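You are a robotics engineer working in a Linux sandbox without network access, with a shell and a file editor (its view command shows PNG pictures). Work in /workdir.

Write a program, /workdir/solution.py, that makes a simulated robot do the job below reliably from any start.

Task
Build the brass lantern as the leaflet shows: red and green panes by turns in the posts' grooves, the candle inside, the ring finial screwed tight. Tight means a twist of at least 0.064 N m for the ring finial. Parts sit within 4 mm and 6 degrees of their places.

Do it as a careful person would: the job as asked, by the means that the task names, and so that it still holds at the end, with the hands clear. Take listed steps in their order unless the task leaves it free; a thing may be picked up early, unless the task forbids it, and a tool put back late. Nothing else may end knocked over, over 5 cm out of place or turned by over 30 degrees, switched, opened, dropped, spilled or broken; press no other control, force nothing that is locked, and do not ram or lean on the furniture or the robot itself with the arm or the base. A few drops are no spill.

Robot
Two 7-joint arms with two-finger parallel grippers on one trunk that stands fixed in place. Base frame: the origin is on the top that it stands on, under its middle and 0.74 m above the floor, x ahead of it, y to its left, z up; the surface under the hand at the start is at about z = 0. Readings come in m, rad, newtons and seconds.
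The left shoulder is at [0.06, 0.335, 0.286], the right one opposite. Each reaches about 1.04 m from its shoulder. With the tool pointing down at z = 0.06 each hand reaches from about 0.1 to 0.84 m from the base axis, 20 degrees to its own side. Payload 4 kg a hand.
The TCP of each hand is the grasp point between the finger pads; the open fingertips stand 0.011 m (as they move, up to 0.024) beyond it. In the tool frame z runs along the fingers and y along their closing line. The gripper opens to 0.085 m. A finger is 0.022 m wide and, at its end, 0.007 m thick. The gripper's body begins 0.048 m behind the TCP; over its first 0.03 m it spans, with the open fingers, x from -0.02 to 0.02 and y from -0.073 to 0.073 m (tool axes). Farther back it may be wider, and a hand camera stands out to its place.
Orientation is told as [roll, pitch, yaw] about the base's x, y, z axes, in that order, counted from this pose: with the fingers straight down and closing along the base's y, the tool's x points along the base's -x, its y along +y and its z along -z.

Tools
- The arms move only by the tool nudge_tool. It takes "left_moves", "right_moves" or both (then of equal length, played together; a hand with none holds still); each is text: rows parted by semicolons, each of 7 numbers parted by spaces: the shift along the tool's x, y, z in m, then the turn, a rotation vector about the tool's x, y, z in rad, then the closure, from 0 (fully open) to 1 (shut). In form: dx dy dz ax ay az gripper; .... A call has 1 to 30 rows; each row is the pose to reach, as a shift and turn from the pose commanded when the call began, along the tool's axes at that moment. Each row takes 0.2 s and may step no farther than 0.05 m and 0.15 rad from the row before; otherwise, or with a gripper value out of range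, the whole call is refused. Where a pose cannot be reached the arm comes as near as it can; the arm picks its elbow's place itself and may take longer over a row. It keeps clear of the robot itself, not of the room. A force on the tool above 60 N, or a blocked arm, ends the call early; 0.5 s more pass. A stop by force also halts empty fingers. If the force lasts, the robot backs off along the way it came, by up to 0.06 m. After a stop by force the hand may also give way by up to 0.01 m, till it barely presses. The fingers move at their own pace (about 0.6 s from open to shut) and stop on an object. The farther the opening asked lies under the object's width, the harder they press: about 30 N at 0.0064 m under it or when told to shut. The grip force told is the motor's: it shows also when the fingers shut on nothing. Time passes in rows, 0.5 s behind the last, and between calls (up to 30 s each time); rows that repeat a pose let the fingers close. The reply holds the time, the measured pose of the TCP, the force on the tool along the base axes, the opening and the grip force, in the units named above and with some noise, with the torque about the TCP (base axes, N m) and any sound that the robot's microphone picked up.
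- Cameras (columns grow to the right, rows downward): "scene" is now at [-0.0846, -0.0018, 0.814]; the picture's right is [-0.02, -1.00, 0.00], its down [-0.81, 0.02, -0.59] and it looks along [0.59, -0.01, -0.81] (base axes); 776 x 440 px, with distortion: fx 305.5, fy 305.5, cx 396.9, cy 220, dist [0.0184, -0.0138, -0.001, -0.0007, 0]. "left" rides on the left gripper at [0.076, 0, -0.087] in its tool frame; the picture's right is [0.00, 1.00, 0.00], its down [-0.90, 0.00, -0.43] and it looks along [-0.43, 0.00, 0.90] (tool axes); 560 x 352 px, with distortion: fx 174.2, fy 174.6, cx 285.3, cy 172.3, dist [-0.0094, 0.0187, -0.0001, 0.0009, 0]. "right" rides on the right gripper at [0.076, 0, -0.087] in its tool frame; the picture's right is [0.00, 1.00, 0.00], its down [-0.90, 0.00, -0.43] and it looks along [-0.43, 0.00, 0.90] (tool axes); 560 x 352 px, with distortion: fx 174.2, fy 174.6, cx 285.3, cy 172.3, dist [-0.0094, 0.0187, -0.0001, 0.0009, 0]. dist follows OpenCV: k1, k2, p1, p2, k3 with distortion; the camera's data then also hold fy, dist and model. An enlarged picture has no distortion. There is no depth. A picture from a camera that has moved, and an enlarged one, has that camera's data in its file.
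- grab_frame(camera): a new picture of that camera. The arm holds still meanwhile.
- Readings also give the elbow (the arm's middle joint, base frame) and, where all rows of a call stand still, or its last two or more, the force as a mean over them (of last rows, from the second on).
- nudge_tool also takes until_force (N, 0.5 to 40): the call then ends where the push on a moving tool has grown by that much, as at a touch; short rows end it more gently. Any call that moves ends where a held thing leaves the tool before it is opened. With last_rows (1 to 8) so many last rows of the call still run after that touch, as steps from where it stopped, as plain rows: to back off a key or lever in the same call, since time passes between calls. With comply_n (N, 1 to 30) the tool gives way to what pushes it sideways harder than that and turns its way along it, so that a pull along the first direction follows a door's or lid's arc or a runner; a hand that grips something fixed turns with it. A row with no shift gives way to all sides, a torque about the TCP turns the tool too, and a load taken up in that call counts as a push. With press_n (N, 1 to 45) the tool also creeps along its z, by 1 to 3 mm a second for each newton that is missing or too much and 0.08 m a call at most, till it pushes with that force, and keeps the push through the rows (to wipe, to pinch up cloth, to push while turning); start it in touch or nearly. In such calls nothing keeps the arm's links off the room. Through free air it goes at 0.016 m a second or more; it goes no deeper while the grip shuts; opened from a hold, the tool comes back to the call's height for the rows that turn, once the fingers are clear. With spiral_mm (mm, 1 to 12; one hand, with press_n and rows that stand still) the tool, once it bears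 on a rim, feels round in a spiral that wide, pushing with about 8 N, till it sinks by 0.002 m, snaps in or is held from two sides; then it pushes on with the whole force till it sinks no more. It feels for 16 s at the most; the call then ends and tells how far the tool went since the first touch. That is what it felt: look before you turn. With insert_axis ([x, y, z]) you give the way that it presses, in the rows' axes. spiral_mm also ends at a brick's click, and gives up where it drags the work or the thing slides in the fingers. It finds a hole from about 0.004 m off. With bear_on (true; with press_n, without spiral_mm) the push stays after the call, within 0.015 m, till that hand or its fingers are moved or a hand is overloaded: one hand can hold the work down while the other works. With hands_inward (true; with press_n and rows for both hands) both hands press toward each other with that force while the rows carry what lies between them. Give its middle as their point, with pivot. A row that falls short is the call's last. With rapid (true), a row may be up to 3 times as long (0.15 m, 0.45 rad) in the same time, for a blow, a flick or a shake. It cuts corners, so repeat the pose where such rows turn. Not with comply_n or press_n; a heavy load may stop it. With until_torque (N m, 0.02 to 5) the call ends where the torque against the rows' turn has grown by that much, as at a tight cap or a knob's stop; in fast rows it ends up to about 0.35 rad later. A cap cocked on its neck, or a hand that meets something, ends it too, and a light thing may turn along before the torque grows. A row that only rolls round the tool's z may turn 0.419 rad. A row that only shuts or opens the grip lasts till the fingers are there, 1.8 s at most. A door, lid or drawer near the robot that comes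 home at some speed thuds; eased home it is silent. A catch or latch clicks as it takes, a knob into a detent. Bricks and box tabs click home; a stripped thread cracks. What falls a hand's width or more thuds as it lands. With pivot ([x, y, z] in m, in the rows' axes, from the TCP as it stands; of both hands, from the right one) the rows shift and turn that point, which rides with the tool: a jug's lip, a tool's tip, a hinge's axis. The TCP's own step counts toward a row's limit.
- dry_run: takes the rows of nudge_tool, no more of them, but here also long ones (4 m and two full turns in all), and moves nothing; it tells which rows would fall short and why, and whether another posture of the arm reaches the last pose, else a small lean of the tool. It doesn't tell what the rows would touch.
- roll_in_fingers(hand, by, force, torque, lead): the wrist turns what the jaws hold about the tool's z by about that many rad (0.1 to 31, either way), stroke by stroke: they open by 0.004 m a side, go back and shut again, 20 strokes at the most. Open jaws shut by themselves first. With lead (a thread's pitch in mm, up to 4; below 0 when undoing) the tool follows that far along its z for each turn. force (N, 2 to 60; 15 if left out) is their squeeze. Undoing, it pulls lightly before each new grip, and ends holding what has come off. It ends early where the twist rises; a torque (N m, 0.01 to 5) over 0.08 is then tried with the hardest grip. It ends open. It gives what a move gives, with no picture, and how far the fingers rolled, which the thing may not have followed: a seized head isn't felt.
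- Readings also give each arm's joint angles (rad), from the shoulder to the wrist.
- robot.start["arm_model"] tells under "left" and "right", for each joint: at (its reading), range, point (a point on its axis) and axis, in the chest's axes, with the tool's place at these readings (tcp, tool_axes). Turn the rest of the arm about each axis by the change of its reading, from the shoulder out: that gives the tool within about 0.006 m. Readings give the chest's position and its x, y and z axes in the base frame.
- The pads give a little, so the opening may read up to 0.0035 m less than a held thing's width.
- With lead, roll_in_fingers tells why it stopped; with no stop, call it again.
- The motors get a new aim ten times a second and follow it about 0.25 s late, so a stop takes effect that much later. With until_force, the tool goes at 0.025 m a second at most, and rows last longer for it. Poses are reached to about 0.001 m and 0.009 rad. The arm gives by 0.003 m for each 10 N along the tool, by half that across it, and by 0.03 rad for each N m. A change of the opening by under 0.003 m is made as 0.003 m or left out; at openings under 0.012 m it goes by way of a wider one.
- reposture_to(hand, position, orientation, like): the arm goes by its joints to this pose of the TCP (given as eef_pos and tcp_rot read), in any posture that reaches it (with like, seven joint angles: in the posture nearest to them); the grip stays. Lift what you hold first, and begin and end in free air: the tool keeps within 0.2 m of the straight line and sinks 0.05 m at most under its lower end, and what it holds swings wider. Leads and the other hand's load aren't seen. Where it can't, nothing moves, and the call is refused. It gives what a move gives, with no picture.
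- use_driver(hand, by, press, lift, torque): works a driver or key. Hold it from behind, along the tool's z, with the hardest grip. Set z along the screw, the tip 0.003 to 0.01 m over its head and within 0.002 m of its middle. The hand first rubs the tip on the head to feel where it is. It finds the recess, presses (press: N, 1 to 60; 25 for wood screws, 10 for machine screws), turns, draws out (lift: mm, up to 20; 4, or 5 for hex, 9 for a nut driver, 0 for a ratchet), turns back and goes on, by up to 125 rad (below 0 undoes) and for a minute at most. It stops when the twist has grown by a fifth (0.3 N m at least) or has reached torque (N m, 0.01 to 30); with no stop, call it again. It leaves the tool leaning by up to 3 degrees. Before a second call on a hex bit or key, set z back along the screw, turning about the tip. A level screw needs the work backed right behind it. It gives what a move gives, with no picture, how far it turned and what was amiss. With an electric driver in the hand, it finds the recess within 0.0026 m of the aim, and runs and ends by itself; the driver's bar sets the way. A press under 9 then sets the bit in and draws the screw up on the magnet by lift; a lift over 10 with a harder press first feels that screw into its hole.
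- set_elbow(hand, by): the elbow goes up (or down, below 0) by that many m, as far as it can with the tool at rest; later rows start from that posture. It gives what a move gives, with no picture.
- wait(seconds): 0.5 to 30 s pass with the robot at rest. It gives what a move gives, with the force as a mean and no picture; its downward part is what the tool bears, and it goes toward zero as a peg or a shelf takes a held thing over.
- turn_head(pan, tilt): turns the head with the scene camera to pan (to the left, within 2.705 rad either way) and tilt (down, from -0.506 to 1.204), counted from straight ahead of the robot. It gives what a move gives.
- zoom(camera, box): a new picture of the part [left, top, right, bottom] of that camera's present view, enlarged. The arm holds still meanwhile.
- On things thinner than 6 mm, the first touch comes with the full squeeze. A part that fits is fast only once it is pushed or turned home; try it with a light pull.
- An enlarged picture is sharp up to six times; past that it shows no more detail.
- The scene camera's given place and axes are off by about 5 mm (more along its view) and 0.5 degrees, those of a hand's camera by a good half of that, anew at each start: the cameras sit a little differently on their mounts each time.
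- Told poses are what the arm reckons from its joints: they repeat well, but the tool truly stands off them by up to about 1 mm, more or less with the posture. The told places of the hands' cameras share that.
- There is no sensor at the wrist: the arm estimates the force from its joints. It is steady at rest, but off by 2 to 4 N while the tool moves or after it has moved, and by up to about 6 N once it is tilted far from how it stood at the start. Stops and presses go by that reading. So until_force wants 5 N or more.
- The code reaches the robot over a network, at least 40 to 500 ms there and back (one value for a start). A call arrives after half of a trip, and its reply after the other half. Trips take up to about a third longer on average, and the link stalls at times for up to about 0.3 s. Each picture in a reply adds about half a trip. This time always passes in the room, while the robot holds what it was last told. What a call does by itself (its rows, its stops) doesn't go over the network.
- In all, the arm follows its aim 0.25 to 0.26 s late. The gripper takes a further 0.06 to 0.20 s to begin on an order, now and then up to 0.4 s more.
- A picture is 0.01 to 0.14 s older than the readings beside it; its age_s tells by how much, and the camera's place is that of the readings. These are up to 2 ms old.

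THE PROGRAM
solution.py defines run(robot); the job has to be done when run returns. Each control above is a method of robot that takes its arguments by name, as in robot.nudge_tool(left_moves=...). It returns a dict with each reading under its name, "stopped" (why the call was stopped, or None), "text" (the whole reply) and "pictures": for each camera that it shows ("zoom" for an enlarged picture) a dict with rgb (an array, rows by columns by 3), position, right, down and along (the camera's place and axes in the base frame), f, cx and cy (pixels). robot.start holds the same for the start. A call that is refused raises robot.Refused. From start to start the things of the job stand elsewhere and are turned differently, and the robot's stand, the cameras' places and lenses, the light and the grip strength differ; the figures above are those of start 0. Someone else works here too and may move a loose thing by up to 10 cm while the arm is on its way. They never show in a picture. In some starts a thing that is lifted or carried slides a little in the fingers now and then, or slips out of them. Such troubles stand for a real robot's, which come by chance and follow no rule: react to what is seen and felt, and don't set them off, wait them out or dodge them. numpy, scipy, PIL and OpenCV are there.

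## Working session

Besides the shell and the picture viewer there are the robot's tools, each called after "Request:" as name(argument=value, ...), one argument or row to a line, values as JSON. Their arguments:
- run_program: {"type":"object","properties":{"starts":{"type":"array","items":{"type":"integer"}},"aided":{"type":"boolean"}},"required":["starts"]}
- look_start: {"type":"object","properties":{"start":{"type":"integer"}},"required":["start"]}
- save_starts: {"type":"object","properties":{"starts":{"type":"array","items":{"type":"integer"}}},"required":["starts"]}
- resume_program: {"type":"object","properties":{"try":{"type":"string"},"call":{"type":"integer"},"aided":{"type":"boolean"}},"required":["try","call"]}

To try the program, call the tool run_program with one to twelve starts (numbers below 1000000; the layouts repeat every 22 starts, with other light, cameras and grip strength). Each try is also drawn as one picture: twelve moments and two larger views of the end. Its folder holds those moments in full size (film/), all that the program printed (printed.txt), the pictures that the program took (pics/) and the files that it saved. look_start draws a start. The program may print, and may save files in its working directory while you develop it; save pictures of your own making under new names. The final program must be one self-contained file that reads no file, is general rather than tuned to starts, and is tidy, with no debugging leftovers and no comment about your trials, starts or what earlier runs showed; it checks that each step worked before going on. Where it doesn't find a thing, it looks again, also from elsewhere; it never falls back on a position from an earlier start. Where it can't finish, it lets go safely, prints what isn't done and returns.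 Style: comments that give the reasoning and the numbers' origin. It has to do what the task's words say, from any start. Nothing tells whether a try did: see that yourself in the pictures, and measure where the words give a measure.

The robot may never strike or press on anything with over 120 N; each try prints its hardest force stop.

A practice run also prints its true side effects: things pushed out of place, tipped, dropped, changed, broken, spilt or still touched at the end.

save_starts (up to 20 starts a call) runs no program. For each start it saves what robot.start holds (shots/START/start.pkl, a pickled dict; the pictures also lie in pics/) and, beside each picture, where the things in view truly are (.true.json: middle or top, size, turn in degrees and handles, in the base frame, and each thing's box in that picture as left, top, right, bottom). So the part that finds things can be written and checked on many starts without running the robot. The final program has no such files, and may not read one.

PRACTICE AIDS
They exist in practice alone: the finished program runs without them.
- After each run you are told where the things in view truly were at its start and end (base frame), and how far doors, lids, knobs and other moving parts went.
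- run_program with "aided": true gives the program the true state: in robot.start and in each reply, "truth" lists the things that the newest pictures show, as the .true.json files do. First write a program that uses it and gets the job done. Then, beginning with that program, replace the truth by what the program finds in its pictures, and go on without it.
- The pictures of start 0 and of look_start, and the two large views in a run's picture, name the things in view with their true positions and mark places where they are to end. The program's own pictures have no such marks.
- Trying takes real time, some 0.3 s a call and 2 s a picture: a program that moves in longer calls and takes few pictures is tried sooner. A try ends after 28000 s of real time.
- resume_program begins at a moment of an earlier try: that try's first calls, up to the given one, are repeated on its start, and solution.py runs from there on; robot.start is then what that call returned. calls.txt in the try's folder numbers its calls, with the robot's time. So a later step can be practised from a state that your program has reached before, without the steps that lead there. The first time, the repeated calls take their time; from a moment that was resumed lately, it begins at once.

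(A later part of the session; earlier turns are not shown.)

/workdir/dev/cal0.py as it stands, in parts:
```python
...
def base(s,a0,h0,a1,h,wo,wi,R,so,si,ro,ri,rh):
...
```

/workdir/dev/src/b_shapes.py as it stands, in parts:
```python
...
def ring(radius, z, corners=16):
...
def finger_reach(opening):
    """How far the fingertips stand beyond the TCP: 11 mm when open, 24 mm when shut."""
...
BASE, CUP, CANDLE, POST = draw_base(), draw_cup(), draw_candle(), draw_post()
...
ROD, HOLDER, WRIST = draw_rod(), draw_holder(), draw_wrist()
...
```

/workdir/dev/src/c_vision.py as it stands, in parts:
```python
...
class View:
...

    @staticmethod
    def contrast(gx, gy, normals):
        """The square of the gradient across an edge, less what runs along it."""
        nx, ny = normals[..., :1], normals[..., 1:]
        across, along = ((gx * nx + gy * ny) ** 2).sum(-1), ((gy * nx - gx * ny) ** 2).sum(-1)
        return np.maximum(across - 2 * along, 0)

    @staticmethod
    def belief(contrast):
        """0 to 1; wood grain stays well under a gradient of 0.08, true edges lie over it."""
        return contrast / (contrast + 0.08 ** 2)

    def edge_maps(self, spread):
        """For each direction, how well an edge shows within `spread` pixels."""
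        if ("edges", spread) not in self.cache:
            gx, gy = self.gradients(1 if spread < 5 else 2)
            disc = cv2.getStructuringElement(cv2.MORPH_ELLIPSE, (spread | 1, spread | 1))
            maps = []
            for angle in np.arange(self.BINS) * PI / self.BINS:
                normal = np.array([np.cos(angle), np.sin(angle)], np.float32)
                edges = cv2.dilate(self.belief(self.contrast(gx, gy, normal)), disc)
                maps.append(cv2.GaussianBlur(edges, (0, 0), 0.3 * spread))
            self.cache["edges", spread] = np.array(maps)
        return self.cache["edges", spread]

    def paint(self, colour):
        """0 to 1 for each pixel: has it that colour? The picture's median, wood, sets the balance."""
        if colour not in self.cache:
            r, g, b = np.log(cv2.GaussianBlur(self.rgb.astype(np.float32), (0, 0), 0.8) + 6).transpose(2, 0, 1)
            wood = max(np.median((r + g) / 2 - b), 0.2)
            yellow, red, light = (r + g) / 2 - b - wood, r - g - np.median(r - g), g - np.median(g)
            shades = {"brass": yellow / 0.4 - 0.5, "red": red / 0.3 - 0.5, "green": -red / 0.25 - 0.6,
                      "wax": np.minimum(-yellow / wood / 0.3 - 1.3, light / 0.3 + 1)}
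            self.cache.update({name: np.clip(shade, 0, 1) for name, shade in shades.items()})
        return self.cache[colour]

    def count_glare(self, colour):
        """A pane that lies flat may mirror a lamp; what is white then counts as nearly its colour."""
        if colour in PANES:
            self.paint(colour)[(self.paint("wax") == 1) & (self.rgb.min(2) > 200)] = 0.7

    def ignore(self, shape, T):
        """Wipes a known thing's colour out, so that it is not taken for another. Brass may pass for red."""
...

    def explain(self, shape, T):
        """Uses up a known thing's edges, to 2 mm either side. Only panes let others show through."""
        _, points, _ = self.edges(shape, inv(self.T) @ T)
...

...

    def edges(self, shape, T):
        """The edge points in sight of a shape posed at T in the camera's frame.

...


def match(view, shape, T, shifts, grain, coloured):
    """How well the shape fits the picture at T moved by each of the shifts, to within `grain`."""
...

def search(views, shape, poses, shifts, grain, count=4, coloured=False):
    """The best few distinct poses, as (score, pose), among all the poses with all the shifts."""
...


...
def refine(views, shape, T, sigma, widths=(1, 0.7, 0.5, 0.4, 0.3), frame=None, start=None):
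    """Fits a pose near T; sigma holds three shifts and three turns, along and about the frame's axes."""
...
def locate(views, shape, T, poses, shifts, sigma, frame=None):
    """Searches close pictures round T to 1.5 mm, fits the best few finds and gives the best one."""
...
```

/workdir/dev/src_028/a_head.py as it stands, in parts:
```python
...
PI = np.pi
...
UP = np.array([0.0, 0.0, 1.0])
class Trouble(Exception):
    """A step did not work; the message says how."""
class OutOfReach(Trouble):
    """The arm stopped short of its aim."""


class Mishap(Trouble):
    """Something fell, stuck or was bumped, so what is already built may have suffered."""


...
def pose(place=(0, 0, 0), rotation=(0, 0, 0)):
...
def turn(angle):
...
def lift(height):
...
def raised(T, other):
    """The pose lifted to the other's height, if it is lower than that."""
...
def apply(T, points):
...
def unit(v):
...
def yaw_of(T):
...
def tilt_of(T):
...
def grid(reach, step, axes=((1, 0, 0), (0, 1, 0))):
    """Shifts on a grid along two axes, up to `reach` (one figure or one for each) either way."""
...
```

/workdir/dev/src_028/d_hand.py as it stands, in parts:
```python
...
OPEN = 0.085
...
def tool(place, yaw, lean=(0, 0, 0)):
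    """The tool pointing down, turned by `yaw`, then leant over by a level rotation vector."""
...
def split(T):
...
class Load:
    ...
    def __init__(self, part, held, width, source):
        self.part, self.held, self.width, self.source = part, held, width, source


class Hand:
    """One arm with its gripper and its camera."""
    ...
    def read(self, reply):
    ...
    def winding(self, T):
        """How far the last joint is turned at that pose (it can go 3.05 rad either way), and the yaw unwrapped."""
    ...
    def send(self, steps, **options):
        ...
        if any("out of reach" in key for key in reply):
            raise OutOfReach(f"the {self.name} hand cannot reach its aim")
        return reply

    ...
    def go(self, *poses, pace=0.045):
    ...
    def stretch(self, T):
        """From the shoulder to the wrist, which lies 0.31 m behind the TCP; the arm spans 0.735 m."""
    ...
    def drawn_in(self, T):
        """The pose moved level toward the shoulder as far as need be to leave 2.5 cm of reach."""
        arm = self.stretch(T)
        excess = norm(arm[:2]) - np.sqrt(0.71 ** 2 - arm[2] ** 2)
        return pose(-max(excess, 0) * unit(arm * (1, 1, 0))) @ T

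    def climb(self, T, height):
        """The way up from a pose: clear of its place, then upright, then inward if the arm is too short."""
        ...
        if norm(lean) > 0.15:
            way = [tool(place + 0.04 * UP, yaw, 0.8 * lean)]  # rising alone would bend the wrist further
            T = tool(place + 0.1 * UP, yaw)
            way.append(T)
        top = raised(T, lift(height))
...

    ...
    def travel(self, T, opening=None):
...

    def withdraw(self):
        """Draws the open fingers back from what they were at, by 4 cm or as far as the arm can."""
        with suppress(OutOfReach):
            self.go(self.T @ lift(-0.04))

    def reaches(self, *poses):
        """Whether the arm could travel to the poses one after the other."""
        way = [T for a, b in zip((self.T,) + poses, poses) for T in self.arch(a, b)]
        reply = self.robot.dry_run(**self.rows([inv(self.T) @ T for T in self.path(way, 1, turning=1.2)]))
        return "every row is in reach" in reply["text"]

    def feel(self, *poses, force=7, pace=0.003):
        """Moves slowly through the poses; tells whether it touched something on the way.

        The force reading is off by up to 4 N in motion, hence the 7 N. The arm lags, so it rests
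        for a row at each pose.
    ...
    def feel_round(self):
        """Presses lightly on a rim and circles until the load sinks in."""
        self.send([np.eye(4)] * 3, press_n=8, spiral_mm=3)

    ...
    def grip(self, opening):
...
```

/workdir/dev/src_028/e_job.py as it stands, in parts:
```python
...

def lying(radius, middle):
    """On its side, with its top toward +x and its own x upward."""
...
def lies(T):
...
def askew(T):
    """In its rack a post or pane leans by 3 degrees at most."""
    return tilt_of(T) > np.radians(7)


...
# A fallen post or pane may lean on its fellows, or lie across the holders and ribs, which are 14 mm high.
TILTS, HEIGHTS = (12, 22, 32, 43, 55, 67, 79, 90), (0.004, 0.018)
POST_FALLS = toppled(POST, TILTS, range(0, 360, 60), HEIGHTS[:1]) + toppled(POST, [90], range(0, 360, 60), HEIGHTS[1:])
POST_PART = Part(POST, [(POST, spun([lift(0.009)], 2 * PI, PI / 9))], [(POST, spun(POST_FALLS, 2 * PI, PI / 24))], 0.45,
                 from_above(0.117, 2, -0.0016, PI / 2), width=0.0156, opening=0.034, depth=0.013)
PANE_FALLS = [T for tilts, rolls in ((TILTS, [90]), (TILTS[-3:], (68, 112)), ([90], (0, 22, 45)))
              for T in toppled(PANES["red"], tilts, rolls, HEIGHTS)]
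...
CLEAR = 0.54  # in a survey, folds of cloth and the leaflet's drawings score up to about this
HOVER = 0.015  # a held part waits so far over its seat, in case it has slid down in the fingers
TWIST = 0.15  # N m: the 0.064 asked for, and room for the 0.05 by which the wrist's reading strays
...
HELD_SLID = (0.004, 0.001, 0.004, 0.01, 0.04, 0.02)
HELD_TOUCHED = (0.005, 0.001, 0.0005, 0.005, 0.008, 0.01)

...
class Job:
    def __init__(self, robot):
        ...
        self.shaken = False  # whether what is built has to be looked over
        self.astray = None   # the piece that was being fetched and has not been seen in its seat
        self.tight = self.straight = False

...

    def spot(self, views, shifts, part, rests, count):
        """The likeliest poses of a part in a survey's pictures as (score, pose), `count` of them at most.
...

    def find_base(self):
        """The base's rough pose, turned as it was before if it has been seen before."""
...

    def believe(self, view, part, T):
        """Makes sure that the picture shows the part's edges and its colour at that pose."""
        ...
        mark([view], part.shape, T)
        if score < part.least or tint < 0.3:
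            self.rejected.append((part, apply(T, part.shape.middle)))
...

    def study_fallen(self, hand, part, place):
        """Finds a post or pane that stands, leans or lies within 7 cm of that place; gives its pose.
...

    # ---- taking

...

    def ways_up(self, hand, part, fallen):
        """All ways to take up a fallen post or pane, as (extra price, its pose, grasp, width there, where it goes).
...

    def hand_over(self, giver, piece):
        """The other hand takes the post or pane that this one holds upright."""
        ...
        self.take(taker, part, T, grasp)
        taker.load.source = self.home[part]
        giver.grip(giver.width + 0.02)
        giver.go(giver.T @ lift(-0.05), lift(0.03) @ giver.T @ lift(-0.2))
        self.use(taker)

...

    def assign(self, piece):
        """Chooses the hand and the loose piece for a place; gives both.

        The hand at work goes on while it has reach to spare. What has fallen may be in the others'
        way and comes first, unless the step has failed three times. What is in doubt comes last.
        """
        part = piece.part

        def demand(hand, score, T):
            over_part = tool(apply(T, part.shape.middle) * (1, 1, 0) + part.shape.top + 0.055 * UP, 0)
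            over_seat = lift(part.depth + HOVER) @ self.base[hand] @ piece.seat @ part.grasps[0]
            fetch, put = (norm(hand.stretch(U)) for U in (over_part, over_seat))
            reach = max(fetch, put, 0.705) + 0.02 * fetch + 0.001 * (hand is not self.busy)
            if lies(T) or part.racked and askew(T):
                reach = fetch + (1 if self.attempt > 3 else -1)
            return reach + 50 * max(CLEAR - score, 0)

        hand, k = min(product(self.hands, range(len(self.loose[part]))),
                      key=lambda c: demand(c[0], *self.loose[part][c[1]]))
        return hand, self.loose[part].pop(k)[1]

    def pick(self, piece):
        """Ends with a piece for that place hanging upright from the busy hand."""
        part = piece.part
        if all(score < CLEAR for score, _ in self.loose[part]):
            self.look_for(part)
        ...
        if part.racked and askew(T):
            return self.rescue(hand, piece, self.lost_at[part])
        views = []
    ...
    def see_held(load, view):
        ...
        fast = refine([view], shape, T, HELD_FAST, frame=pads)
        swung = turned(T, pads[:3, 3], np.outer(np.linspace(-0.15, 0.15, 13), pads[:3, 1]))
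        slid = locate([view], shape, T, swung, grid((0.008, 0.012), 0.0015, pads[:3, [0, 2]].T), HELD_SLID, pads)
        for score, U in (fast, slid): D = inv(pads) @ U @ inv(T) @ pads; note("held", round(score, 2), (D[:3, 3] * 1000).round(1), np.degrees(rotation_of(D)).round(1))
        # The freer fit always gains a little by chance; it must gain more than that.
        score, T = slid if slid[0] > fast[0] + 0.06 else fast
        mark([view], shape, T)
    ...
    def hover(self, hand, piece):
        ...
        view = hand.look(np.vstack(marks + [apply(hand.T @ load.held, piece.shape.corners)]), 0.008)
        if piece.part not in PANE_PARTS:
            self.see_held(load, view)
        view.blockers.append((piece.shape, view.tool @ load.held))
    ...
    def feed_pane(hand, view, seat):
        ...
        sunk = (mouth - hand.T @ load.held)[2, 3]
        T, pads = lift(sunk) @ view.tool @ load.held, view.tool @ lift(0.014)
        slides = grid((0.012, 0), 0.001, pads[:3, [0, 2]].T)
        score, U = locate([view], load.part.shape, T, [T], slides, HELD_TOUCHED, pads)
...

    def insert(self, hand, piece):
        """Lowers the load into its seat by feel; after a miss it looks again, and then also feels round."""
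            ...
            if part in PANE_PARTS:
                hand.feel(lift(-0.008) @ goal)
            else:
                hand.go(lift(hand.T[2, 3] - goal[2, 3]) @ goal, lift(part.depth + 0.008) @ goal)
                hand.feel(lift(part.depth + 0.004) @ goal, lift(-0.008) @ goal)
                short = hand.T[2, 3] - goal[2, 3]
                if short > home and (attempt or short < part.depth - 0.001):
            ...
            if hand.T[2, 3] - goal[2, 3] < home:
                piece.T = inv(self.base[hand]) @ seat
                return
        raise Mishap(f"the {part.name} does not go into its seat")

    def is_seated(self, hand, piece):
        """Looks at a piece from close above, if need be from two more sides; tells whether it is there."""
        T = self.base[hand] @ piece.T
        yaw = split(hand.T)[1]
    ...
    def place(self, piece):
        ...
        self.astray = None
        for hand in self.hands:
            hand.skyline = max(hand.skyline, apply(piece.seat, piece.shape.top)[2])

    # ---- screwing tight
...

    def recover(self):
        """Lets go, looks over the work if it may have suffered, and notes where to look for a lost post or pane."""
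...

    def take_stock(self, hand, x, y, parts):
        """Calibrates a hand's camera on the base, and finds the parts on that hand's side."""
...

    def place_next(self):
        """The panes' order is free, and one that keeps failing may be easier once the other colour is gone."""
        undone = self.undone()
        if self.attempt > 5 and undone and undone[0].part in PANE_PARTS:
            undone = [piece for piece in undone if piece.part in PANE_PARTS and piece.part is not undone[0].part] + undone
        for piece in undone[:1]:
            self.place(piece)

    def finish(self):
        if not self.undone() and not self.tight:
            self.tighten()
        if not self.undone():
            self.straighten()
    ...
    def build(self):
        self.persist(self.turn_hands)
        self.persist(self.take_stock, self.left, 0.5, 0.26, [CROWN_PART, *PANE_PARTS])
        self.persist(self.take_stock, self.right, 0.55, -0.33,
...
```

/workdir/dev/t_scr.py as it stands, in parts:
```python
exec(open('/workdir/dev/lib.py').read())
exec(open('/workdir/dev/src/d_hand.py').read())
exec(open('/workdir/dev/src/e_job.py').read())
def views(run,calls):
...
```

View /workdir/view/a.png

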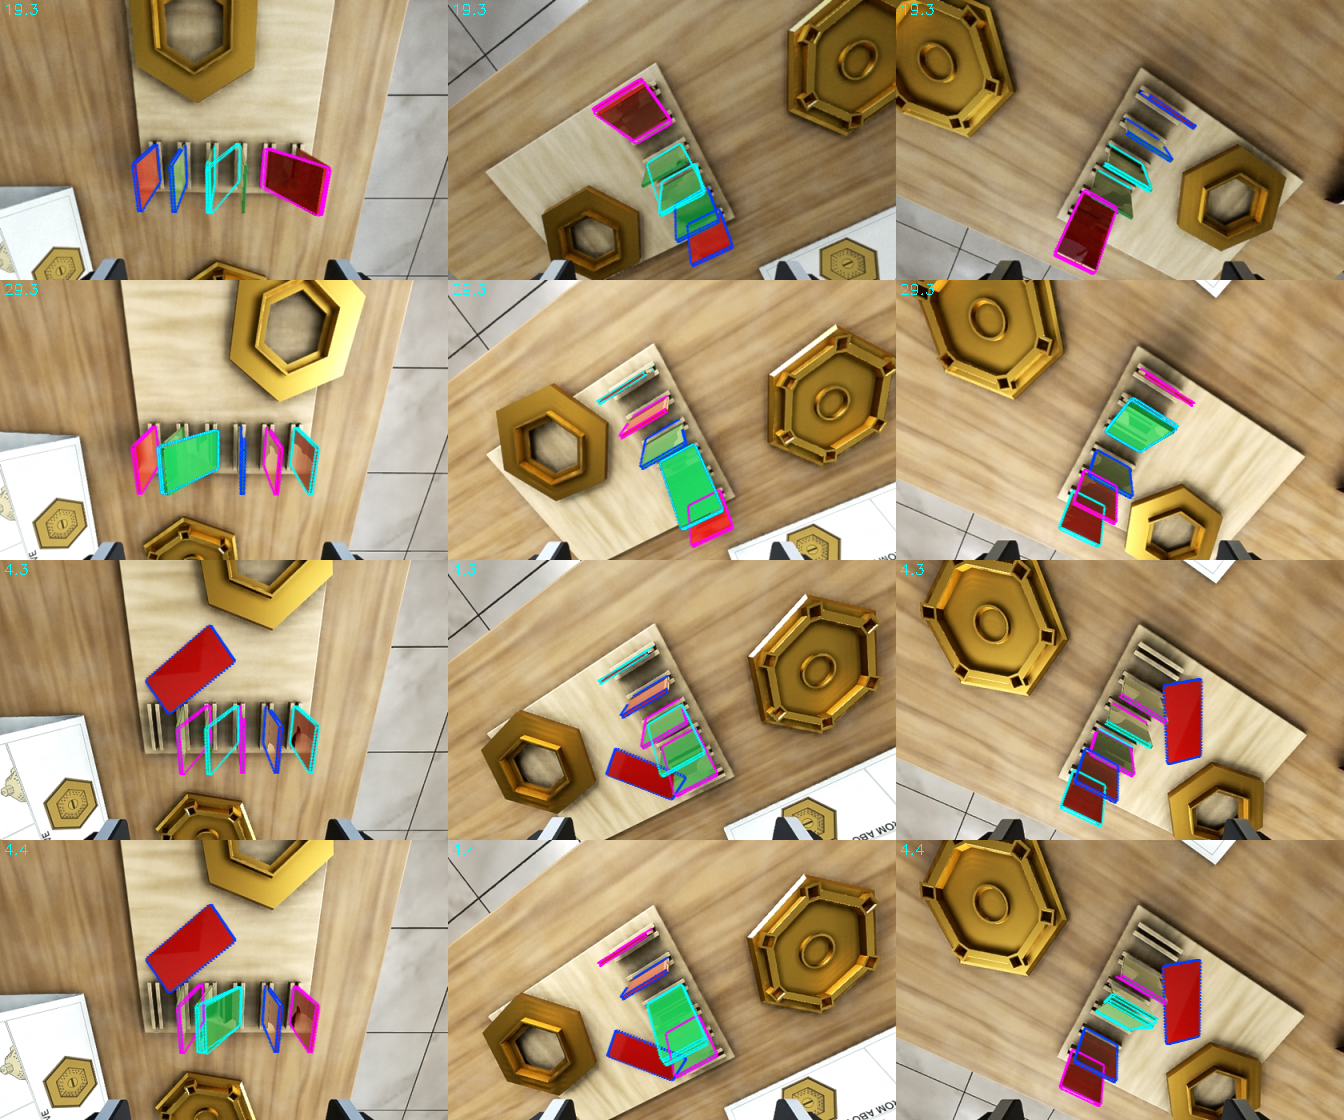

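```bash
cd /workdir; python3 - <<'E'
import re
def sub(s, old, new):
    assert s.count(old)==1, (s.count(old), old[:60]); return s.replace(old,new)
def between(s, a, b, new):
    i=s.index(a); j=s.index(b,i); return s[:i]+new+s[j:]

p='dev/src/a_head.py'; s=open(p).read()
s=sub(s,'''    """The arm stopped short of its aim."""
''','''    """The arm stopped short of its aim."""

    def __init__(self, hand):
        super().__init__(f"the {hand.name} hand cannot reach its aim")
        self.hand = hand
''')
open(p,'w').write(s)

p='dev/src/d_hand.py'; s=open(p).read()
s=sub(s,'''raise OutOfReach(f"the {self.name} hand cannot reach its aim")''','raise OutOfReach(self)')
s=sub(s,'''        self.part, self.held, self.width, self.source = part, held, width, source
''','''        self.part, self.held, self.width, self.source = part, held, width, source
        self.makeshift = False  # whether it was taken as it had fallen, not by one of its usual grasps
''')
s=sub(s,"np.sqrt(0.71 ** 2 - arm[2] ** 2)","np.sqrt(max(0.71 ** 2 - arm[2] ** 2, 0.1))")
s=sub(s,'''            way = [tool(place + 0.04 * UP, yaw, 0.8 * lean)]  # rising alone would bend the wrist further
            T = tool(place + 0.1 * UP, yaw)
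''','''            rise = np.clip(height - place[2], 0, 0.1) * UP
            way = [tool(place + 0.4 * rise, yaw, 0.8 * lean)]  # rising alone would bend the wrist further
            T = tool(place + rise, yaw)
''')
s=between(s,"    def withdraw(self):","    def reaches(",'''    def withdraw(self):
        """Draws the open fingers back from what they were at, by 4 cm or as far as the arm can."""
        if self.T[2, 3] < self.skyline + 0.08:
            with suppress(OutOfReach):
                self.go(self.T @ lift(-0.04))

    def unwind(self):
        """Rises and goes by its joints to an easy posture, in which the camera looks back over the table."""
        with suppress(OutOfReach):
            self.go(*self.climb(self.T, 0.36))
        if self.T[2, 3] > self.skyline + 0.1:  # such a move may sink by 5 cm
            self.read(self.robot.reposture_to(hand=self.name, position=[0.5, 0.38 * self.side, 0.36],
                                              orientation=[0, 0, PI], like=[0, 0.4, 0, 1.3, 0, 1.4, 0]))

''')
s=sub(s,"self.send([np.eye(4)] * 3, press_n=8, spiral_mm=3)","self.send([np.eye(4)] * 3, press_n=8, spiral_mm=3, insert_axis=(-self.T[2, :3]).tolist())")
open(p,'w').write(s)

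p='dev/src/e_job.py'; s=open(p).read()
s=sub(s,'''    """In its rack a post or pane leans by 3 degrees at most."""
    return tilt_of(T) > np.radians(7)
''','''    """In its rack a post leans by 4 degrees at most, a pane by 6."""
    return tilt_of(T) > np.radians(10)


def prop_of(T):
    """What a pane leans on may be hidden under it: it is a pane in its slot, 108 mm high and pushed over."""
    toward = unit(T[:3, 2] * (1, 1, 0))
    touch = apply(T, min(0.1, (0.106 - T[2, 3]) / T[2, 2]) * UP) + 0.003 * toward
    return pose(touch, 0.1 * np.cross(UP, toward)) @ turn(yaw_of(T)) @ lift(0.008 - touch[2])
''')
s=between(s,"TILTS, HEIGHTS =","POST_PART =",'''TILTS, HEIGHTS = (14, 23, 32, 43, 55, 67, 79, 90), (0.005, 0.017)
POST_FALLS = spun(toppled(ROD, TILTS, [0], HEIGHTS), 2 * PI, PI / 24)
''')
s=sub(s,"[(POST, spun(POST_FALLS, 2 * PI, PI / 24))]","[(ROD, POST_FALLS)]")
s=sub(s,"for tilts, rolls in ((TILTS, [90]),","for tilts, rolls in (((6,) + TILTS, [90]),")
s=sub(s,'''HELD_TOUCHED =''','''HELD_ANYHOW = (0.004, 0.002, 0.004, 0.02, 0.1, 0.2)
HELD_TOUCHED =''')
s=between(s,"    def spot(","    def find_base(",'''    def look_round(self, place, height, points):
        """Pictures of the points from three sides, so that a thing is seen edge on in one of them at most."""
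        hand, views = self.busy, []
        overs = [hand.drawn_in(tool(place * (1, 1, 0) + height * UP, yaw * hand.side) @ pose((0.02, 0, 0)))
                 for yaw in (PI / 6, 5 * PI / 6, 9 * PI / 6)]
        for over in overs[::-1 if hand.winding(hand.T)[0] * hand.side > 0 else 1]:
            hand.travel(over, OPEN)
            views.append(hand.look(points, 0))
        return views

    def doubt(self, part, T):
        """A place counts less for each time that a closer look found nothing there."""
        middle = apply(T, part.shape.middle)
        return 0.1 * sum(other is part and norm(middle - place) < 0.015 for other, place in self.rejected) ** 2

    def spot(self, views, shifts, part, rests, count):
        """The likeliest poses of a part in a survey's pictures as (score, pose), `count` of them at most."""
        finds = [(score - self.doubt(part, T), T) for shape, poses in rests
                 for score, T in search(views, shape, poses, shifts, 0.003, 12 * count, coloured=True)]
        kept = []
        for score, T in sorted(finds, key=lambda f: -f[0]):
            if score > 0.42 and all(apart(part.shape, T, U) > 0.027 for _, U in kept):
                kept.append((score, T))
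        note("survey", part.name, [(round(float(s), 2), show(T)) for s, T in kept[:count + 1]])
        return kept[:count]

    def wanted(self, part):
        """How many of that kind are neither built in nor known to lie somewhere."""
        return sum(piece.part is part for piece in self.undone()) - len(self.loose[part])

    def find_parts(self, x, y, parts, fallen=False):
        """Surveys round that place and notes where the parts are; what is known is left out of the search."""
        hand = self.use(self.left if y > 0 else self.right)
        views, shifts = self.survey(x, y)
        for part in parts:
            self.loose[part] = []
            for view, (shape, T) in product(views, self.things(hand)):
                view.ignore(shape, T)
            self.loose[part] = self.spot(views, shifts, part, part.rests + part.falls * fallen, self.wanted(part))
            self.lost_at[part] = np.array([x, y, 0])
            for _, T in self.loose[part]: mark(views, part.shape, T)

    def sort_out(self, x, y, parts):
        """Finds the posts, or the panes, within 17 cm of that place, whether they stand, lean or lie.

        The clearest is taken first and uses up its edges, so that none is made up of two others' edges.
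        """
        hand, place = self.use(self.left if y > 0 else self.right), np.array([x, y, 0])
        views = self.look_round(place, 0.28, place + ring(0.17, 0.03))
        for part in parts:
            self.loose[part] = [(score, T) for score, T in self.loose[part] if norm(T[:3, 3] - place) > 0.17]
        for view, part in product(views, parts):
            view.count_glare(part.shape.colour)
        for view, (shape, T) in product(views, self.things(hand)):
            view.ignore(shape, T)

        def finds(kinds):
            return [(part, shape, T) for part, [(shape, poses)] in kinds if self.wanted(part)
                    for _, T in search(views, shape, poses, grid(0.17, 0.003) + place, 0.003, 80, coloured=True)]

        def score(find, grain=0.002):
            part, shape, T = find
            twin = any(apart(shape, T, U) < 0.008 for _, U in self.loose[part])
            return agreement(views, shape, T, grain) - self.doubt(part, T) - twin

        falls = finds((part, part.falls) for part in parts)
        while pool := finds((part, part.rests) for part in parts) + [f for f in falls if self.wanted(f[0])]:
            part, shape, T = best = max(((part, shape, refine(views, shape, T, LOOSE, (2, 1.4, 1, 0.7))[1])
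                                         for part, shape, T in sorted(pool, key=lambda f: -score(f, 0.003))[:8]),
                                        key=score)
            note("sorted", part.name, round(score(best), 2), "mid", (apply(T, shape.middle) * 1000).round(1), T[:3, 2].round(2))
            if score(best) < 0.5:  # true ones score 0.55 to 0.9, and what is left of their edges up to 0.45
                return
            mark(views, shape, T)
            self.loose[part].append((max(score(best), CLEAR), T))
            for view in views:
                view.explain(shape, T)

    def look_for(self, part):
        """Looks where the part was lost, then to either side of that, then nearer to the robot."""
        x, y = np.clip(self.lost_at[part][:2], (0.47, -0.35), (0.56, 0.35))
        side = np.sign(y)
        for x, y in ((x, y), (0.53, y - 0.2 * side), (0.55, y + 0.15 * side), (0.38, 0.38 * side), (0.36, 0.1 * side),
                     (0.53, y - 0.5 * side), (0.38, -0.38 * side)):
            if part.racked:
                self.sort_out(x, y, PANE_PARTS if part in PANE_PARTS else [part])
            else:
                self.find_parts(x, y, [part], fallen=True)
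            if self.loose[part]:
                return
        raise Trouble(f"no {part.name} is to be seen")

''')
s=between(s,"    @staticmethod\n    def settle(","    def believe(",'''    @staticmethod
    def settle(views, part, T, reach=0.006):
        """The best fit near a pose, as (score, pose); a lying part is also tried end for end."""
        shape, middle = part.shape, apply(T, part.shape.middle)
        turns = np.outer(np.linspace(-0.2, 0.2, 9), UP)
        if lies(T):
            poses = turned(T, middle, np.vstack([turns, turns + PI * UP]))
        elif part is POST_PART:  # from afar it does not show which way a post faces
            poses = spun_on_axis([T], 0.1)
        else:
            poses = turned(T, middle, turns if shape.period else grid(0.2, 0.2))
        racked = part.racked and len(views) == 1
        if len(views) > 1:
            poses = [lift(h) @ U for U in poses for h in (-0.004, 0, 0.004)]
        finds = search(views, shape, poses, grid(reach, 0.0015), 0.0015)
        score, T = max((refine(views, shape, U, IN_RACK if racked else LOOSE) for _, U in finds), key=lambda f: f[0])
        if racked:  # it may lean in its rack, and a grip that forced it upright would shove the light tray
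            leans = grid((0.22, 0) if part in PANE_PARTS else 0.14, 0.027, T[:3, :2].T)
            finds = search(views, shape, turned(T, apply(T, shape.top), leans), grid(0.003, 0.0015), 0.0015)
            leaning, U = max((refine(views, shape, U, IN_RACK) for _, U in finds), key=lambda f: f[0])
            note("leaning", round(score, 2), round(leaning, 2), T[:3, 2].round(2), U[:3, 2].round(2))
            if leaning > score + BY_CHANCE:
                return leaning, U
        return score, T

''')
s=sub(s,"        if score < part.least or tint < 0.3:","        if score < part.least * (0.8 if part.racked else 1) or tint < 0.3:  # its fellows may hide some of it")
s=between(s,"    def study_fallen(","    # ---- taking",'''    def study_fallen(self, hand, part, T):
        """Close pictures of a post or pane that leans or lies; gives its pose.

        Where it is along its length, which end of a post is its foot and which way it faces show only now.
        """
        middle = apply(T, part.shape.middle)
        around = np.vstack([apply(T @ lift(along), part.shape.corners) for along in (-0.02, 0.02)])
        views = self.look_round(middle, 0.2, np.vstack([around, middle + ring(0.04, 0)]))
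        shape, poses = part.rests[0][0], [T]
        if part is POST_PART:
            poses = spun_on_axis(ends(part, T)[:1 + lies(T)], 0.2)
            for view in views:
                view.blockers += [(shape, U) for _, U in self.loose[part]]
        shifts = grid((0.021, 0.008), 0.0015, (T[:3, 2], face_up(T)[:3, 1]))
        score, T = max((refine(views, shape, U, LOOSE, (2, 1.4, 1, 0.7, 0.5, 0.4))
                        for _, U in search(views, shape, poses, shifts, 0.002, 12)), key=lambda f: f[0])
        note("fallen", part.name, round(score, 2), "mid", (apply(T, shape.middle) * 1000).round(1), T[:3, 2].round(2), T[:3, 0].round(2))
        mark(views, shape, T)
        if score < 0.8 * part.least:
            self.rejected.append((part, middle))
            raise Trouble(f"the {part.name} is not where it fell")
        return T

''')
s=between(s,"    def ways_up(","    def hand_over(",'''    @staticmethod
    def ways_up(hand, part, fallen):
        """All ways to take up a fallen post or pane, as (extra price, its pose, grasp, width, pose for handing over).

        Taken in its upper half, with the tool at up to 45 degrees to it, it can go straight into its
        seat. Taken across, near its foot, it is held upright for the other hand. A pane is taken by
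        its edges, since what it leans or lies on is in the way, or by its faces if it stands on a long edge.
        """
        if part is POST_PART:
            sides = [(fallen, inv(fallen) @ face_up(fallen) @ turn(k * PI / 6), 0.02, 0.012) for k in range(12)]
        else:
            sides = [(T, turn(k * PI / 2), *((0.05, 0.004) if k % 2 else (part.width, -0.005)))
                     for T in ends(part, fallen) for k in range(4)]
        heights = (0.105,) if part is POST_PART else (0.057, 0.066, 0.075)
        for T, side, width, beyond in sides:
            def across(height, angle, spin):
                """The fingertips pass the part's axis by `beyond`; spun, the camera faces the foot."""
                grasp = tool(height * UP, 0, (0, np.radians(angle), 0)) @ turn(spin)
                return side @ grasp @ lift(beyond - finger_reach(width))

            if width > part.width:
                for height, angle, spin, aside in product(heights, (0, 15, 30, 45), (0, PI), (0, 0.005, -0.005)):
                    extra = 0.01 * angle + 10 * (heights[-1] - height) + 40 * abs(aside)
                    yield extra, T, across(height, angle, spin) @ pose((aside, 0, 0)), width, None
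            # Held there, the tool points at the other hand. Its camera hangs 2 cm over the posts; or it
            # stands up beside the part, and then the tool must be level to leave the other hand room.
            for height, (angle, spin), heading in product((0.022, 0.035, 0.048), ((60, PI), (75, PI), (90, PI), (90, 0)),
                                                          (0.5, 0.62, 0.38)):
                upright = pose((0.47, -0.08 * hand.side, 0.255 - height)) @ turn(heading * PI * hand.side)
                extra = 1 + 0.01 * (90 - angle) + 5 * abs(height - 0.035) + abs(heading - 0.5) + 0.5 * (not spin)
                yield extra, T, across(height, angle, spin), width, upright @ inv(side)

    def plan_rescue(self, hand, piece, fallen):
        """The cheapest way to take up a fallen part that is within reach, as (its pose, grasp, width, handing over)."""
        part, obstacles, plans = piece.part, self.obstacles(hand), []
        if part in PANE_PARTS and not lies(fallen):
            obstacles = np.vstack([obstacles, apply(prop_of(fallen), part.rests[0][0].points)])
        for extra, T, grasp, width, goal in self.ways_up(hand, part, fallen):
            aim = T @ grasp
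            lean = norm(split(aim)[2])
            if lean > 0.7:  # the hand would come down on the table; so would one finger if they close on a slope
                continue
            if goal is None:
                end = lift(-HOVER - min(part.depth, 0.03)) @ self.over_seat(hand, piece, inv(grasp), aim)
            else:
                end = goal @ grasp
            here = max(self.cost(hand, aim, opening, obstacles) for opening in (width, gape(width)))
            price = extra + 0.5 * lean + 3 * abs(aim[2, 1]) + here + self.cost(hand, end, width, obstacles)
            plans.append((price, end, (T, grasp, width, goal)))
        for price, end, (T, grasp, width, goal) in sorted(plans, key=lambda p: p[0])[:20]:
            note("way", round(price, 2), width, show(T @ grasp), "held", show(inv(grasp)), "end", show(end), goal is not None)
            if hand.reaches(T @ grasp @ lift(-0.04), end):
                return T, grasp, width, goal
        self.tried += [T @ grasp for _, _, (T, grasp, _, _) in sorted(plans, key=lambda p: p[0])[:20]]
        raise Trouble(f"the {part.name} lies out of reach")

    def rescue(self, hand, piece, T):
        """Takes up a post or pane that leans or lies."""
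        part = piece.part
        T, grasp, width, goal = self.plan_rescue(hand, piece, self.study_fallen(hand, part, T))
        self.tried.append(T @ grasp)
        hand.travel(T @ grasp @ lift(-0.04), gape(width))
        # A flat pane has only 3 mm to hold it by, so the fingertips go on until they meet what it lies on.
        hand.feel(T @ grasp)
        for _ in range(3):
            with suppress(Trouble):
                self.shut(hand, part, T, width, 0.005 if part is POST_PART else 0.002)
                break
            hand.go(lift(0.0015) @ hand.T)  # they may have caught the end of a rib
        else:
            raise Trouble(f"the fingers missed the {part.name}")
        hand.load.makeshift = True
        if goal is not None:
            hand.travel(goal @ inv(hand.load.held))
            self.hand_over(hand, piece)

''')
s=sub(s,'''        taker.load.source = self.home[part]
        giver.grip(giver.width + 0.02)
        giver.go(giver.T @ lift(-0.05), lift(0.03) @ giver.T @ lift(-0.2))
''','''        taker.load.source = self.home.get(part, giver.load.source)
        giver.grip(giver.width + 0.02)
        back = giver.T @ lift(-0.04)
        giver.go(back, pose(-0.15 * unit(back[:3, 2] * (1, 1, 0))) @ back)
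''')
s=between(s,"    def assign(","    def pick(",'''    def assign(self, piece):
        """Chooses the hand and the loose piece for a place; gives both.

        The hand at work goes on while it has reach to spare. What leans is in its fellows' way and
        comes first, what lies needs room and comes last; from the fourth try on, every other one
        goes the other way round. What is in doubt comes last of all.
        """
        part, order = piece.part, -1 if self.attempt in (4, 6, 8) else 1

        def demand(hand, score, T):
            over_part = tool(apply(T, part.shape.middle) * (1, 1, 0) + part.shape.top + 0.055 * UP, 0)
            over_seat = lift(part.depth + HOVER) @ self.base[hand] @ piece.seat @ part.grasps[0]
            fetch, put = (norm(hand.stretch(U)) for U in (over_part, over_seat))
            reach = max(fetch, put, 0.705) + 0.02 * fetch + 0.001 * (hand is not self.busy)
            if lies(T):
                reach = fetch + order
            elif part.racked and askew(T):
                reach -= 0.015 * order
            return reach + 50 * max(CLEAR - score, 0)

        hand, k = min(product(self.hands, range(len(self.loose[part]))),
                      key=lambda c: demand(c[0], *self.loose[part][c[1]]))
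        return hand, self.loose[part].pop(k)[1]

''')
s=sub(s,"return self.rescue(hand, piece, self.lost_at[part])","return self.rescue(hand, piece, T)")
s=between(s,"        swung = turned(T, pads[:3, 3]","        for score, U in (fast, slid)",'''        swung = turned(T, pads[:3, 3], grid((0.3 if load.makeshift else 0.151, 0), 0.025, (pads[:3, 1], UP)))
        if load.makeshift and load.part is POST_PART:  # it rolls as the fingers close
            swung = [U @ turn(roll) for U in swung[::2] for roll in np.linspace(-0.6, 0.6, 13)]
        slid = locate([view], shape, T, swung, grid((0.008, 0.012), 0.0015, pads[:3, [0, 2]].T),
                      HELD_ANYHOW if load.makeshift else HELD_SLID, pads)
''')
s=sub(s,'''        # The freer fit always gains a little by chance; it must gain more than that.
        score, T = slid if slid[0] > fast[0] + 0.06 else fast''','''        score, T = slid if slid[0] > fast[0] + BY_CHANCE else fast''')
s=sub(s,'''HOVER = 0.015''','''BY_CHANCE = 0.06  # a freer fit always gains a little; to count, it must gain more than this
HOVER = 0.015''')
s=sub(s,"        if piece.part not in PANE_PARTS:\n            self.see_held(load, view)","        if piece.part not in PANE_PARTS or load.makeshift:\n            self.see_held(load, view)")
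s=sub(s,'''        T, pads = lift(sunk) @ view.tool @ load.held, view.tool @ lift(0.014)
''','''        T, pads = lift(sunk) @ view.tool @ load.held, tool(*split(view.tool @ lift(0.014))[:2])
''')
s=sub(s,'''    def insert(self, hand, piece):''','''    @staticmethod
    def push_home(hand, seat):
        """Fingers on a pane's edges stop on the posts, so they let it slide down and then push on its top."""
        top = apply(seat, hand.load.part.shape.top)
        hand.go(lift(0.004) @ hand.T)
        hand.grip(gape(hand.width))
        over = tool(top + (finger_reach(0) + 0.075) * UP, split(hand.T)[1])
        hand.go(raised(hand.T, over), over)
        hand.grip(0)
        hand.feel(lift(-0.077) @ over, force=10)
        note("pushed home", ((hand.T[:3, 3] - top) * 1000).round(1))

    def insert(self, hand, piece):''')
s=sub(s,'''                hand.feel(lift(-0.008) @ goal)
            else:''','''                hand.feel(lift(-0.008) @ goal)
                if load.makeshift:
                    self.push_home(hand, seat)
                    break
            else:''')
s=sub(s,'''                piece.T = inv(self.base[hand]) @ seat
                return
        raise Mishap(f"the {part.name} does not go into its seat")
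''','''                break
        else:
            raise Mishap(f"the {part.name} does not go into its seat")
        piece.T = inv(self.base[hand]) @ seat
''')
s=sub(s,'''        self.astray = None
        for hand in self.hands:''','''        self.astray, self.rejected = None, []
        for hand in self.hands:''')
s=between(s,"    def recover(self):","    def take_stock(",'''    def recover(self, trouble):
        """Lets go, looks over the work if it may have suffered, and sorts out a rack that may be in disorder."""
        if isinstance(trouble, OutOfReach):
            trouble.hand.unwind()
        self.let_go()
        if self.shaken and len(self.base) == 2:
            self.inspect()
        piece, self.astray, self.shaken = self.astray, None, False
        if piece and piece.part.racked and not piece.done:
            self.look_for(piece.part)

    def persist(self, step, *arguments):
        """Runs a step until it works, ten times at most."""
        last = None
        for self.attempt in range(10):
            try:
                if last:
                    self.recover(last)
                return step(*arguments)
            except (Trouble, self.robot.Refused) as trouble:
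                print(f"Trouble: {trouble}.")
                note("TROUBLE", trouble)
                last, self.shaken = trouble, self.shaken or isinstance(trouble, Mishap)
                if isinstance(trouble, Slip):
                    self.lost_at[trouble.part] = trouble.place
        raise Trouble("the same step failed ten times")

''')
s=between(s,"    def place_next(self):","    def finish(",'''    def place_next(self):
        """The panes' order is free: the colour of one that leans comes first, and the other if that keeps failing."""
        undone = self.undone()
        if undone and undone[0].part in PANE_PARTS:
            undone = sorted((piece for piece in undone if piece.part in PANE_PARTS),
                            key=lambda piece: not any(askew(T) and not lies(T) for _, T in self.loose[piece.part]))
            if self.attempt > 6:
                undone.sort(key=lambda piece, first=undone[0].part: piece.part is first)
        for piece in undone[:1]:
            self.place(piece)

''')
s=sub(s,"        self.persist(self.turn_hands)\n","        for hand in self.hands:\n            self.persist(hand.unwind)\n")
s=sub(s,'''def lying(radius, middle):''','''def spun_on_axis(poses, step):
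    return [T @ turn(angle) for T in poses for angle in np.arange(0, 2 * PI, step)]


def apart(shape, A, B):
    return norm(apply(A, shape.middle) - apply(B, shape.middle))


def gape(width):
    """How far the fingers open for a fallen part. For a pane's 50 mm that is less than the ribs' length of 60."""
    return width + (0.008 if width > 0.03 else 0.015)


def lying(radius, middle):''')
open(p,'w').write(s)

p='dev/src/c_vision.py'; s=open(p).read()
s=sub(s,'''def search(views,''','''def agreement(views, shape, T, grain):
    """How well the shape's edges and colour fit all the pictures at T."""
    return np.nan_to_num([match(view, shape, T, np.zeros((1, 3)), grain, True) for view in views]).mean()


def search(views,''')
s=sub(s,"to 2 mm either side","to 2.5 mm either side")
open(p,'w').write(s)
E
dev/build.sh
cat > dev/t_multi.py <<'E'
exec(open('/workdir/dev/t_set.py').read())
word=sys.argv[1]; only=sys.argv[2:]
P={p.name:p for p in (CUP_PART,CANDLE_PART,POST_PART,*PANE_PARTS,CROWN_PART,ROOF_PART,FINIAL_PART)}
def mock(s):
    j=Job.__new__(Job); hs=[]
    for n in ('left','right'):
        h=Hand.__new__(Hand); h.name=n; h.side=1 if n=='left' else -1; h.shoulder=np.array([0.06,0.335*h.side,0.286]); h.T=tool((0.5,0.3*h.side,0.3),PI); h.load=None; h.skyline=0.13; h.reaches=lambda *a:True; hs.append(h)
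    j.hands=j.left,j.right=hs; j.busy=getattr(j,s['hand']); j.pieces=leaflet(); j.base={h:s['base'] for h in hs}
    j.loose={p:[(0.7,T) for T in s['others'].get(n,[])] for n,p in P.items()}; j.rejected=[]; j.tried=[]; j.holders=s['holders']; j.attempt=0
    if s['word']=='pane':
        for p in j.pieces[:8]: p.done=True
        j.loose[POST_PART]=[]
    return j
ims=[]; VERBOSE=False
for s in sets():
    if s['word']!=word or only and s['name'] not in only: continue
    vs=views(s,'wide'); t=time.time(); j=mock(s); j.look_round=lambda *a:vs
    parts=[POST_PART] if word=='post' else PANE_PARTS
    for p in j.pieces[:8]: p.done=False
    j.sort_out(*s['rack'][:2],parts); line=''
    for part in parts:
      for m,U in j.loose[part]:
        tr=[x for x in s['truth'] if word=='post' or x['name']==part.name]
        mid=apply(U,part.shape.middle); x=min(tr,key=lambda x:norm(mid-x['centre'])); d=norm(mid-x['centre'])*1000
        line+=' | %s%.2f d%.0f t%.0f/%d'%('' if d<6 else 'X ',m,d,np.degrees(tilt_of(U)),x['tilt'])
    print(s['name'],'t%.0f'%(time.time()-t),line,flush=True)
    pickle.dump({p.name:j.loose[p] for p in parts},open(f'/tmp/loose_{s["name"]}.pkl','wb'))
    ims+=[draw(v,0.8,s['name']) for v in vs]
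pickle.dump(ims,open(f'/tmp/ims_{word}.pkl','wb'))
E
(python3 dev/t_multi.py pane > /tmp/o1.txt 2>&1 &  python3 dev/t_multi.py post > /tmp/o2.txt 2>&1; wait); cat /tmp/o1.txt /tmp/o2.txt
```

```text
Still running in the background as job /tmp/bash_jobs.1000/d3f256d2429b (pid 7807).
```

```bash
cd /workdir; ls /tmp/bash_jobs.1000/d3f256d2429b/; cat /tmp/bash_jobs.1000/d3f256d2429b/stderr | tail -5; cat /tmp/o1.txt /tmp/o2.txt; pgrep -af t_multi
```

```text
pid
rc
stderr
stdout
waiter
19.3 t73  | 0.83 d4 t2/0 | 0.81 d1 t27/24 | 0.73 d2 t1/0 | 0.67 d3 t0/0 | 0.67 d0 t2/0
19.4 t73  | 0.83 d3 t1/0 | 0.91 d2 t29/30 | 0.76 d2 t1/0 | 0.66 d2 t0/0
19.5 t110  | 0.80 d3 t1/0 | X 0.54 d8 t7/6 | 0.90 d2 t30/30 | 0.70 d2 t43/41 | 0.60 d5 t4/6
22.3 t56  | 0.83 d2 t1/0 | 0.81 d1 t1/0 | 0.75 d2 t0/0 | 0.81 d2 t89/88 | 0.71 d2 t1/0 | 0.67 d2 t0/0
22.4 t111  | 0.82 d1 t1/0 | 0.75 d1 t0/0 | X 0.64 d9 t4/6 | 0.84 d2 t41/41 | 0.81 d2 t89/88 | 0.66 d3 t2/0
22.5 t100  | 0.83 d2 t91/90 | 0.80 d1 t1/0 | 0.75 d2 t0/0 | 0.81 d1 t88/88 | 0.73 d2 t1/0
29.3 t60  | 0.80 d1 t1/0 | 0.77 d2 t1/0 | 0.67 d2 t1/0 | 0.84 d2 t33/30 | 0.75 d3 t2/0
29.4 t72  | 0.77 d2 t1/0 | 0.77 d1 t78/103 | 0.66 d2 t1/0 | 0.83 d3 t33/30 | 0.75 d3 t2/0
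29.5 t83  | 0.78 d2 t79/103 | 0.72 d2 t1/0 | 0.54 d1 t5/6 | 0.89 d1 t31/30 | 0.80 d2 t28/29
4.3 t68  | 0.86 d2 t91/90 | 0.79 d2 t1/0 | 0.69 d2 t1/0 | 0.79 d3 t3/0 | 0.70 d2 t2/0 | X 0.54 d14 t15/0
4.4 t71  | 0.85 d2 t89/90 | 0.79 d2 t1/0 | 0.72 d1 t0/0 | 0.79 d1 t23/23 | X 0.61 d12 t9/5
4.5 t95  | 0.85 d1 t89/90 | 0.82 d2 t1/0 | 0.87 d2 t40/40 | X 0.66 d11 t7/5
19.0 t44  | 0.76 d1 t1/0 | 0.72 d1 t1/0 | 0.68 d1 t0/0 | 0.62 d2 t1/0 | 0.63 d2 t4/4 | X 0.54 d17 t24/22
19.1 t44  | 0.74 d1 t0/0 | 0.73 d1 t1/0 | 0.63 d2 t1/0 | 0.63 d3 t94/94 | 0.63 d2 t4/4 | X 0.54 d18 t24/22
19.2 t47  | 0.76 d1 t1/0 | 0.63 d2 t94/94 | X 0.62 d11 t26/26 | 0.62 d1 t4/4 | X 0.54 d19 t24/22 | 0.54 d2 t3/3
22.0 t42  | 0.75 d1 t1/0 | 0.73 d2 t1/0 | 0.72 d1 t1/0 | 0.71 d1 t0/0 | 0.68 d1 t1/0 | 0.66 d1 t0/0
22.1 t40  | 0.75 d1 t1/0 | 0.72 d2 t1/0 | 0.72 d1 t0/0 | 0.70 d2 t3/4 | 0.66 d1 t1/0 | X 0.62 d12 t22/22
22.2 t53  | 0.77 d1 t1/0 | 0.72 d1 t1/0 | 0.67 d1 t1/0 | 0.61 d4 t49/49 | X 0.54 d13 t2/4 | 0.54 d1 t4/4
29.0 t49  | 0.75 d1 t1/0 | 0.72 d1 t0/0 | 0.71 d1 t1/0 | 0.68 d1 t0/0 | 0.67 d1 t1/0 | 0.67 d1 t0/0
29.1 t52  | 0.75 d2 t1/0 | 0.72 d1 t1/0 | 0.71 d2 t0/0 | 0.70 d1 t0/0 | 0.66 d2 t1/0 | 0.67 d1 t0/0
29.2 t56  | 0.72 d2 t1/0 | 0.71 d1 t1/0 | 0.66 d2 t0/0 | 0.64 d2 t1/0 | 0.59 d1 t0/0 | 0.56 d5 t96/90
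4.0 t41  | 0.74 d1 t1/0 | 0.72 d2 t0/0 | 0.70 d2 t0/0 | 0.66 d2 t4/4 | 0.64 d2 t0/0 | X 0.63 d8 t27/27
4.1 t38  | 0.71 d2 t1/0 | 0.70 d2 t0/0 | 0.66 d2 t4/4 | 0.64 d2 t0/0 | X 0.62 d7 t27/27 | 0.74 d1 t0/0
4.2 t40  | 0.72 d2 t0/0 | 0.71 d2 t0/0 | X 0.67 d11 t24/27 | 0.65 d2 t4/4 | 0.63 d2 t0/0 | 0.73 d1 t0/0
```

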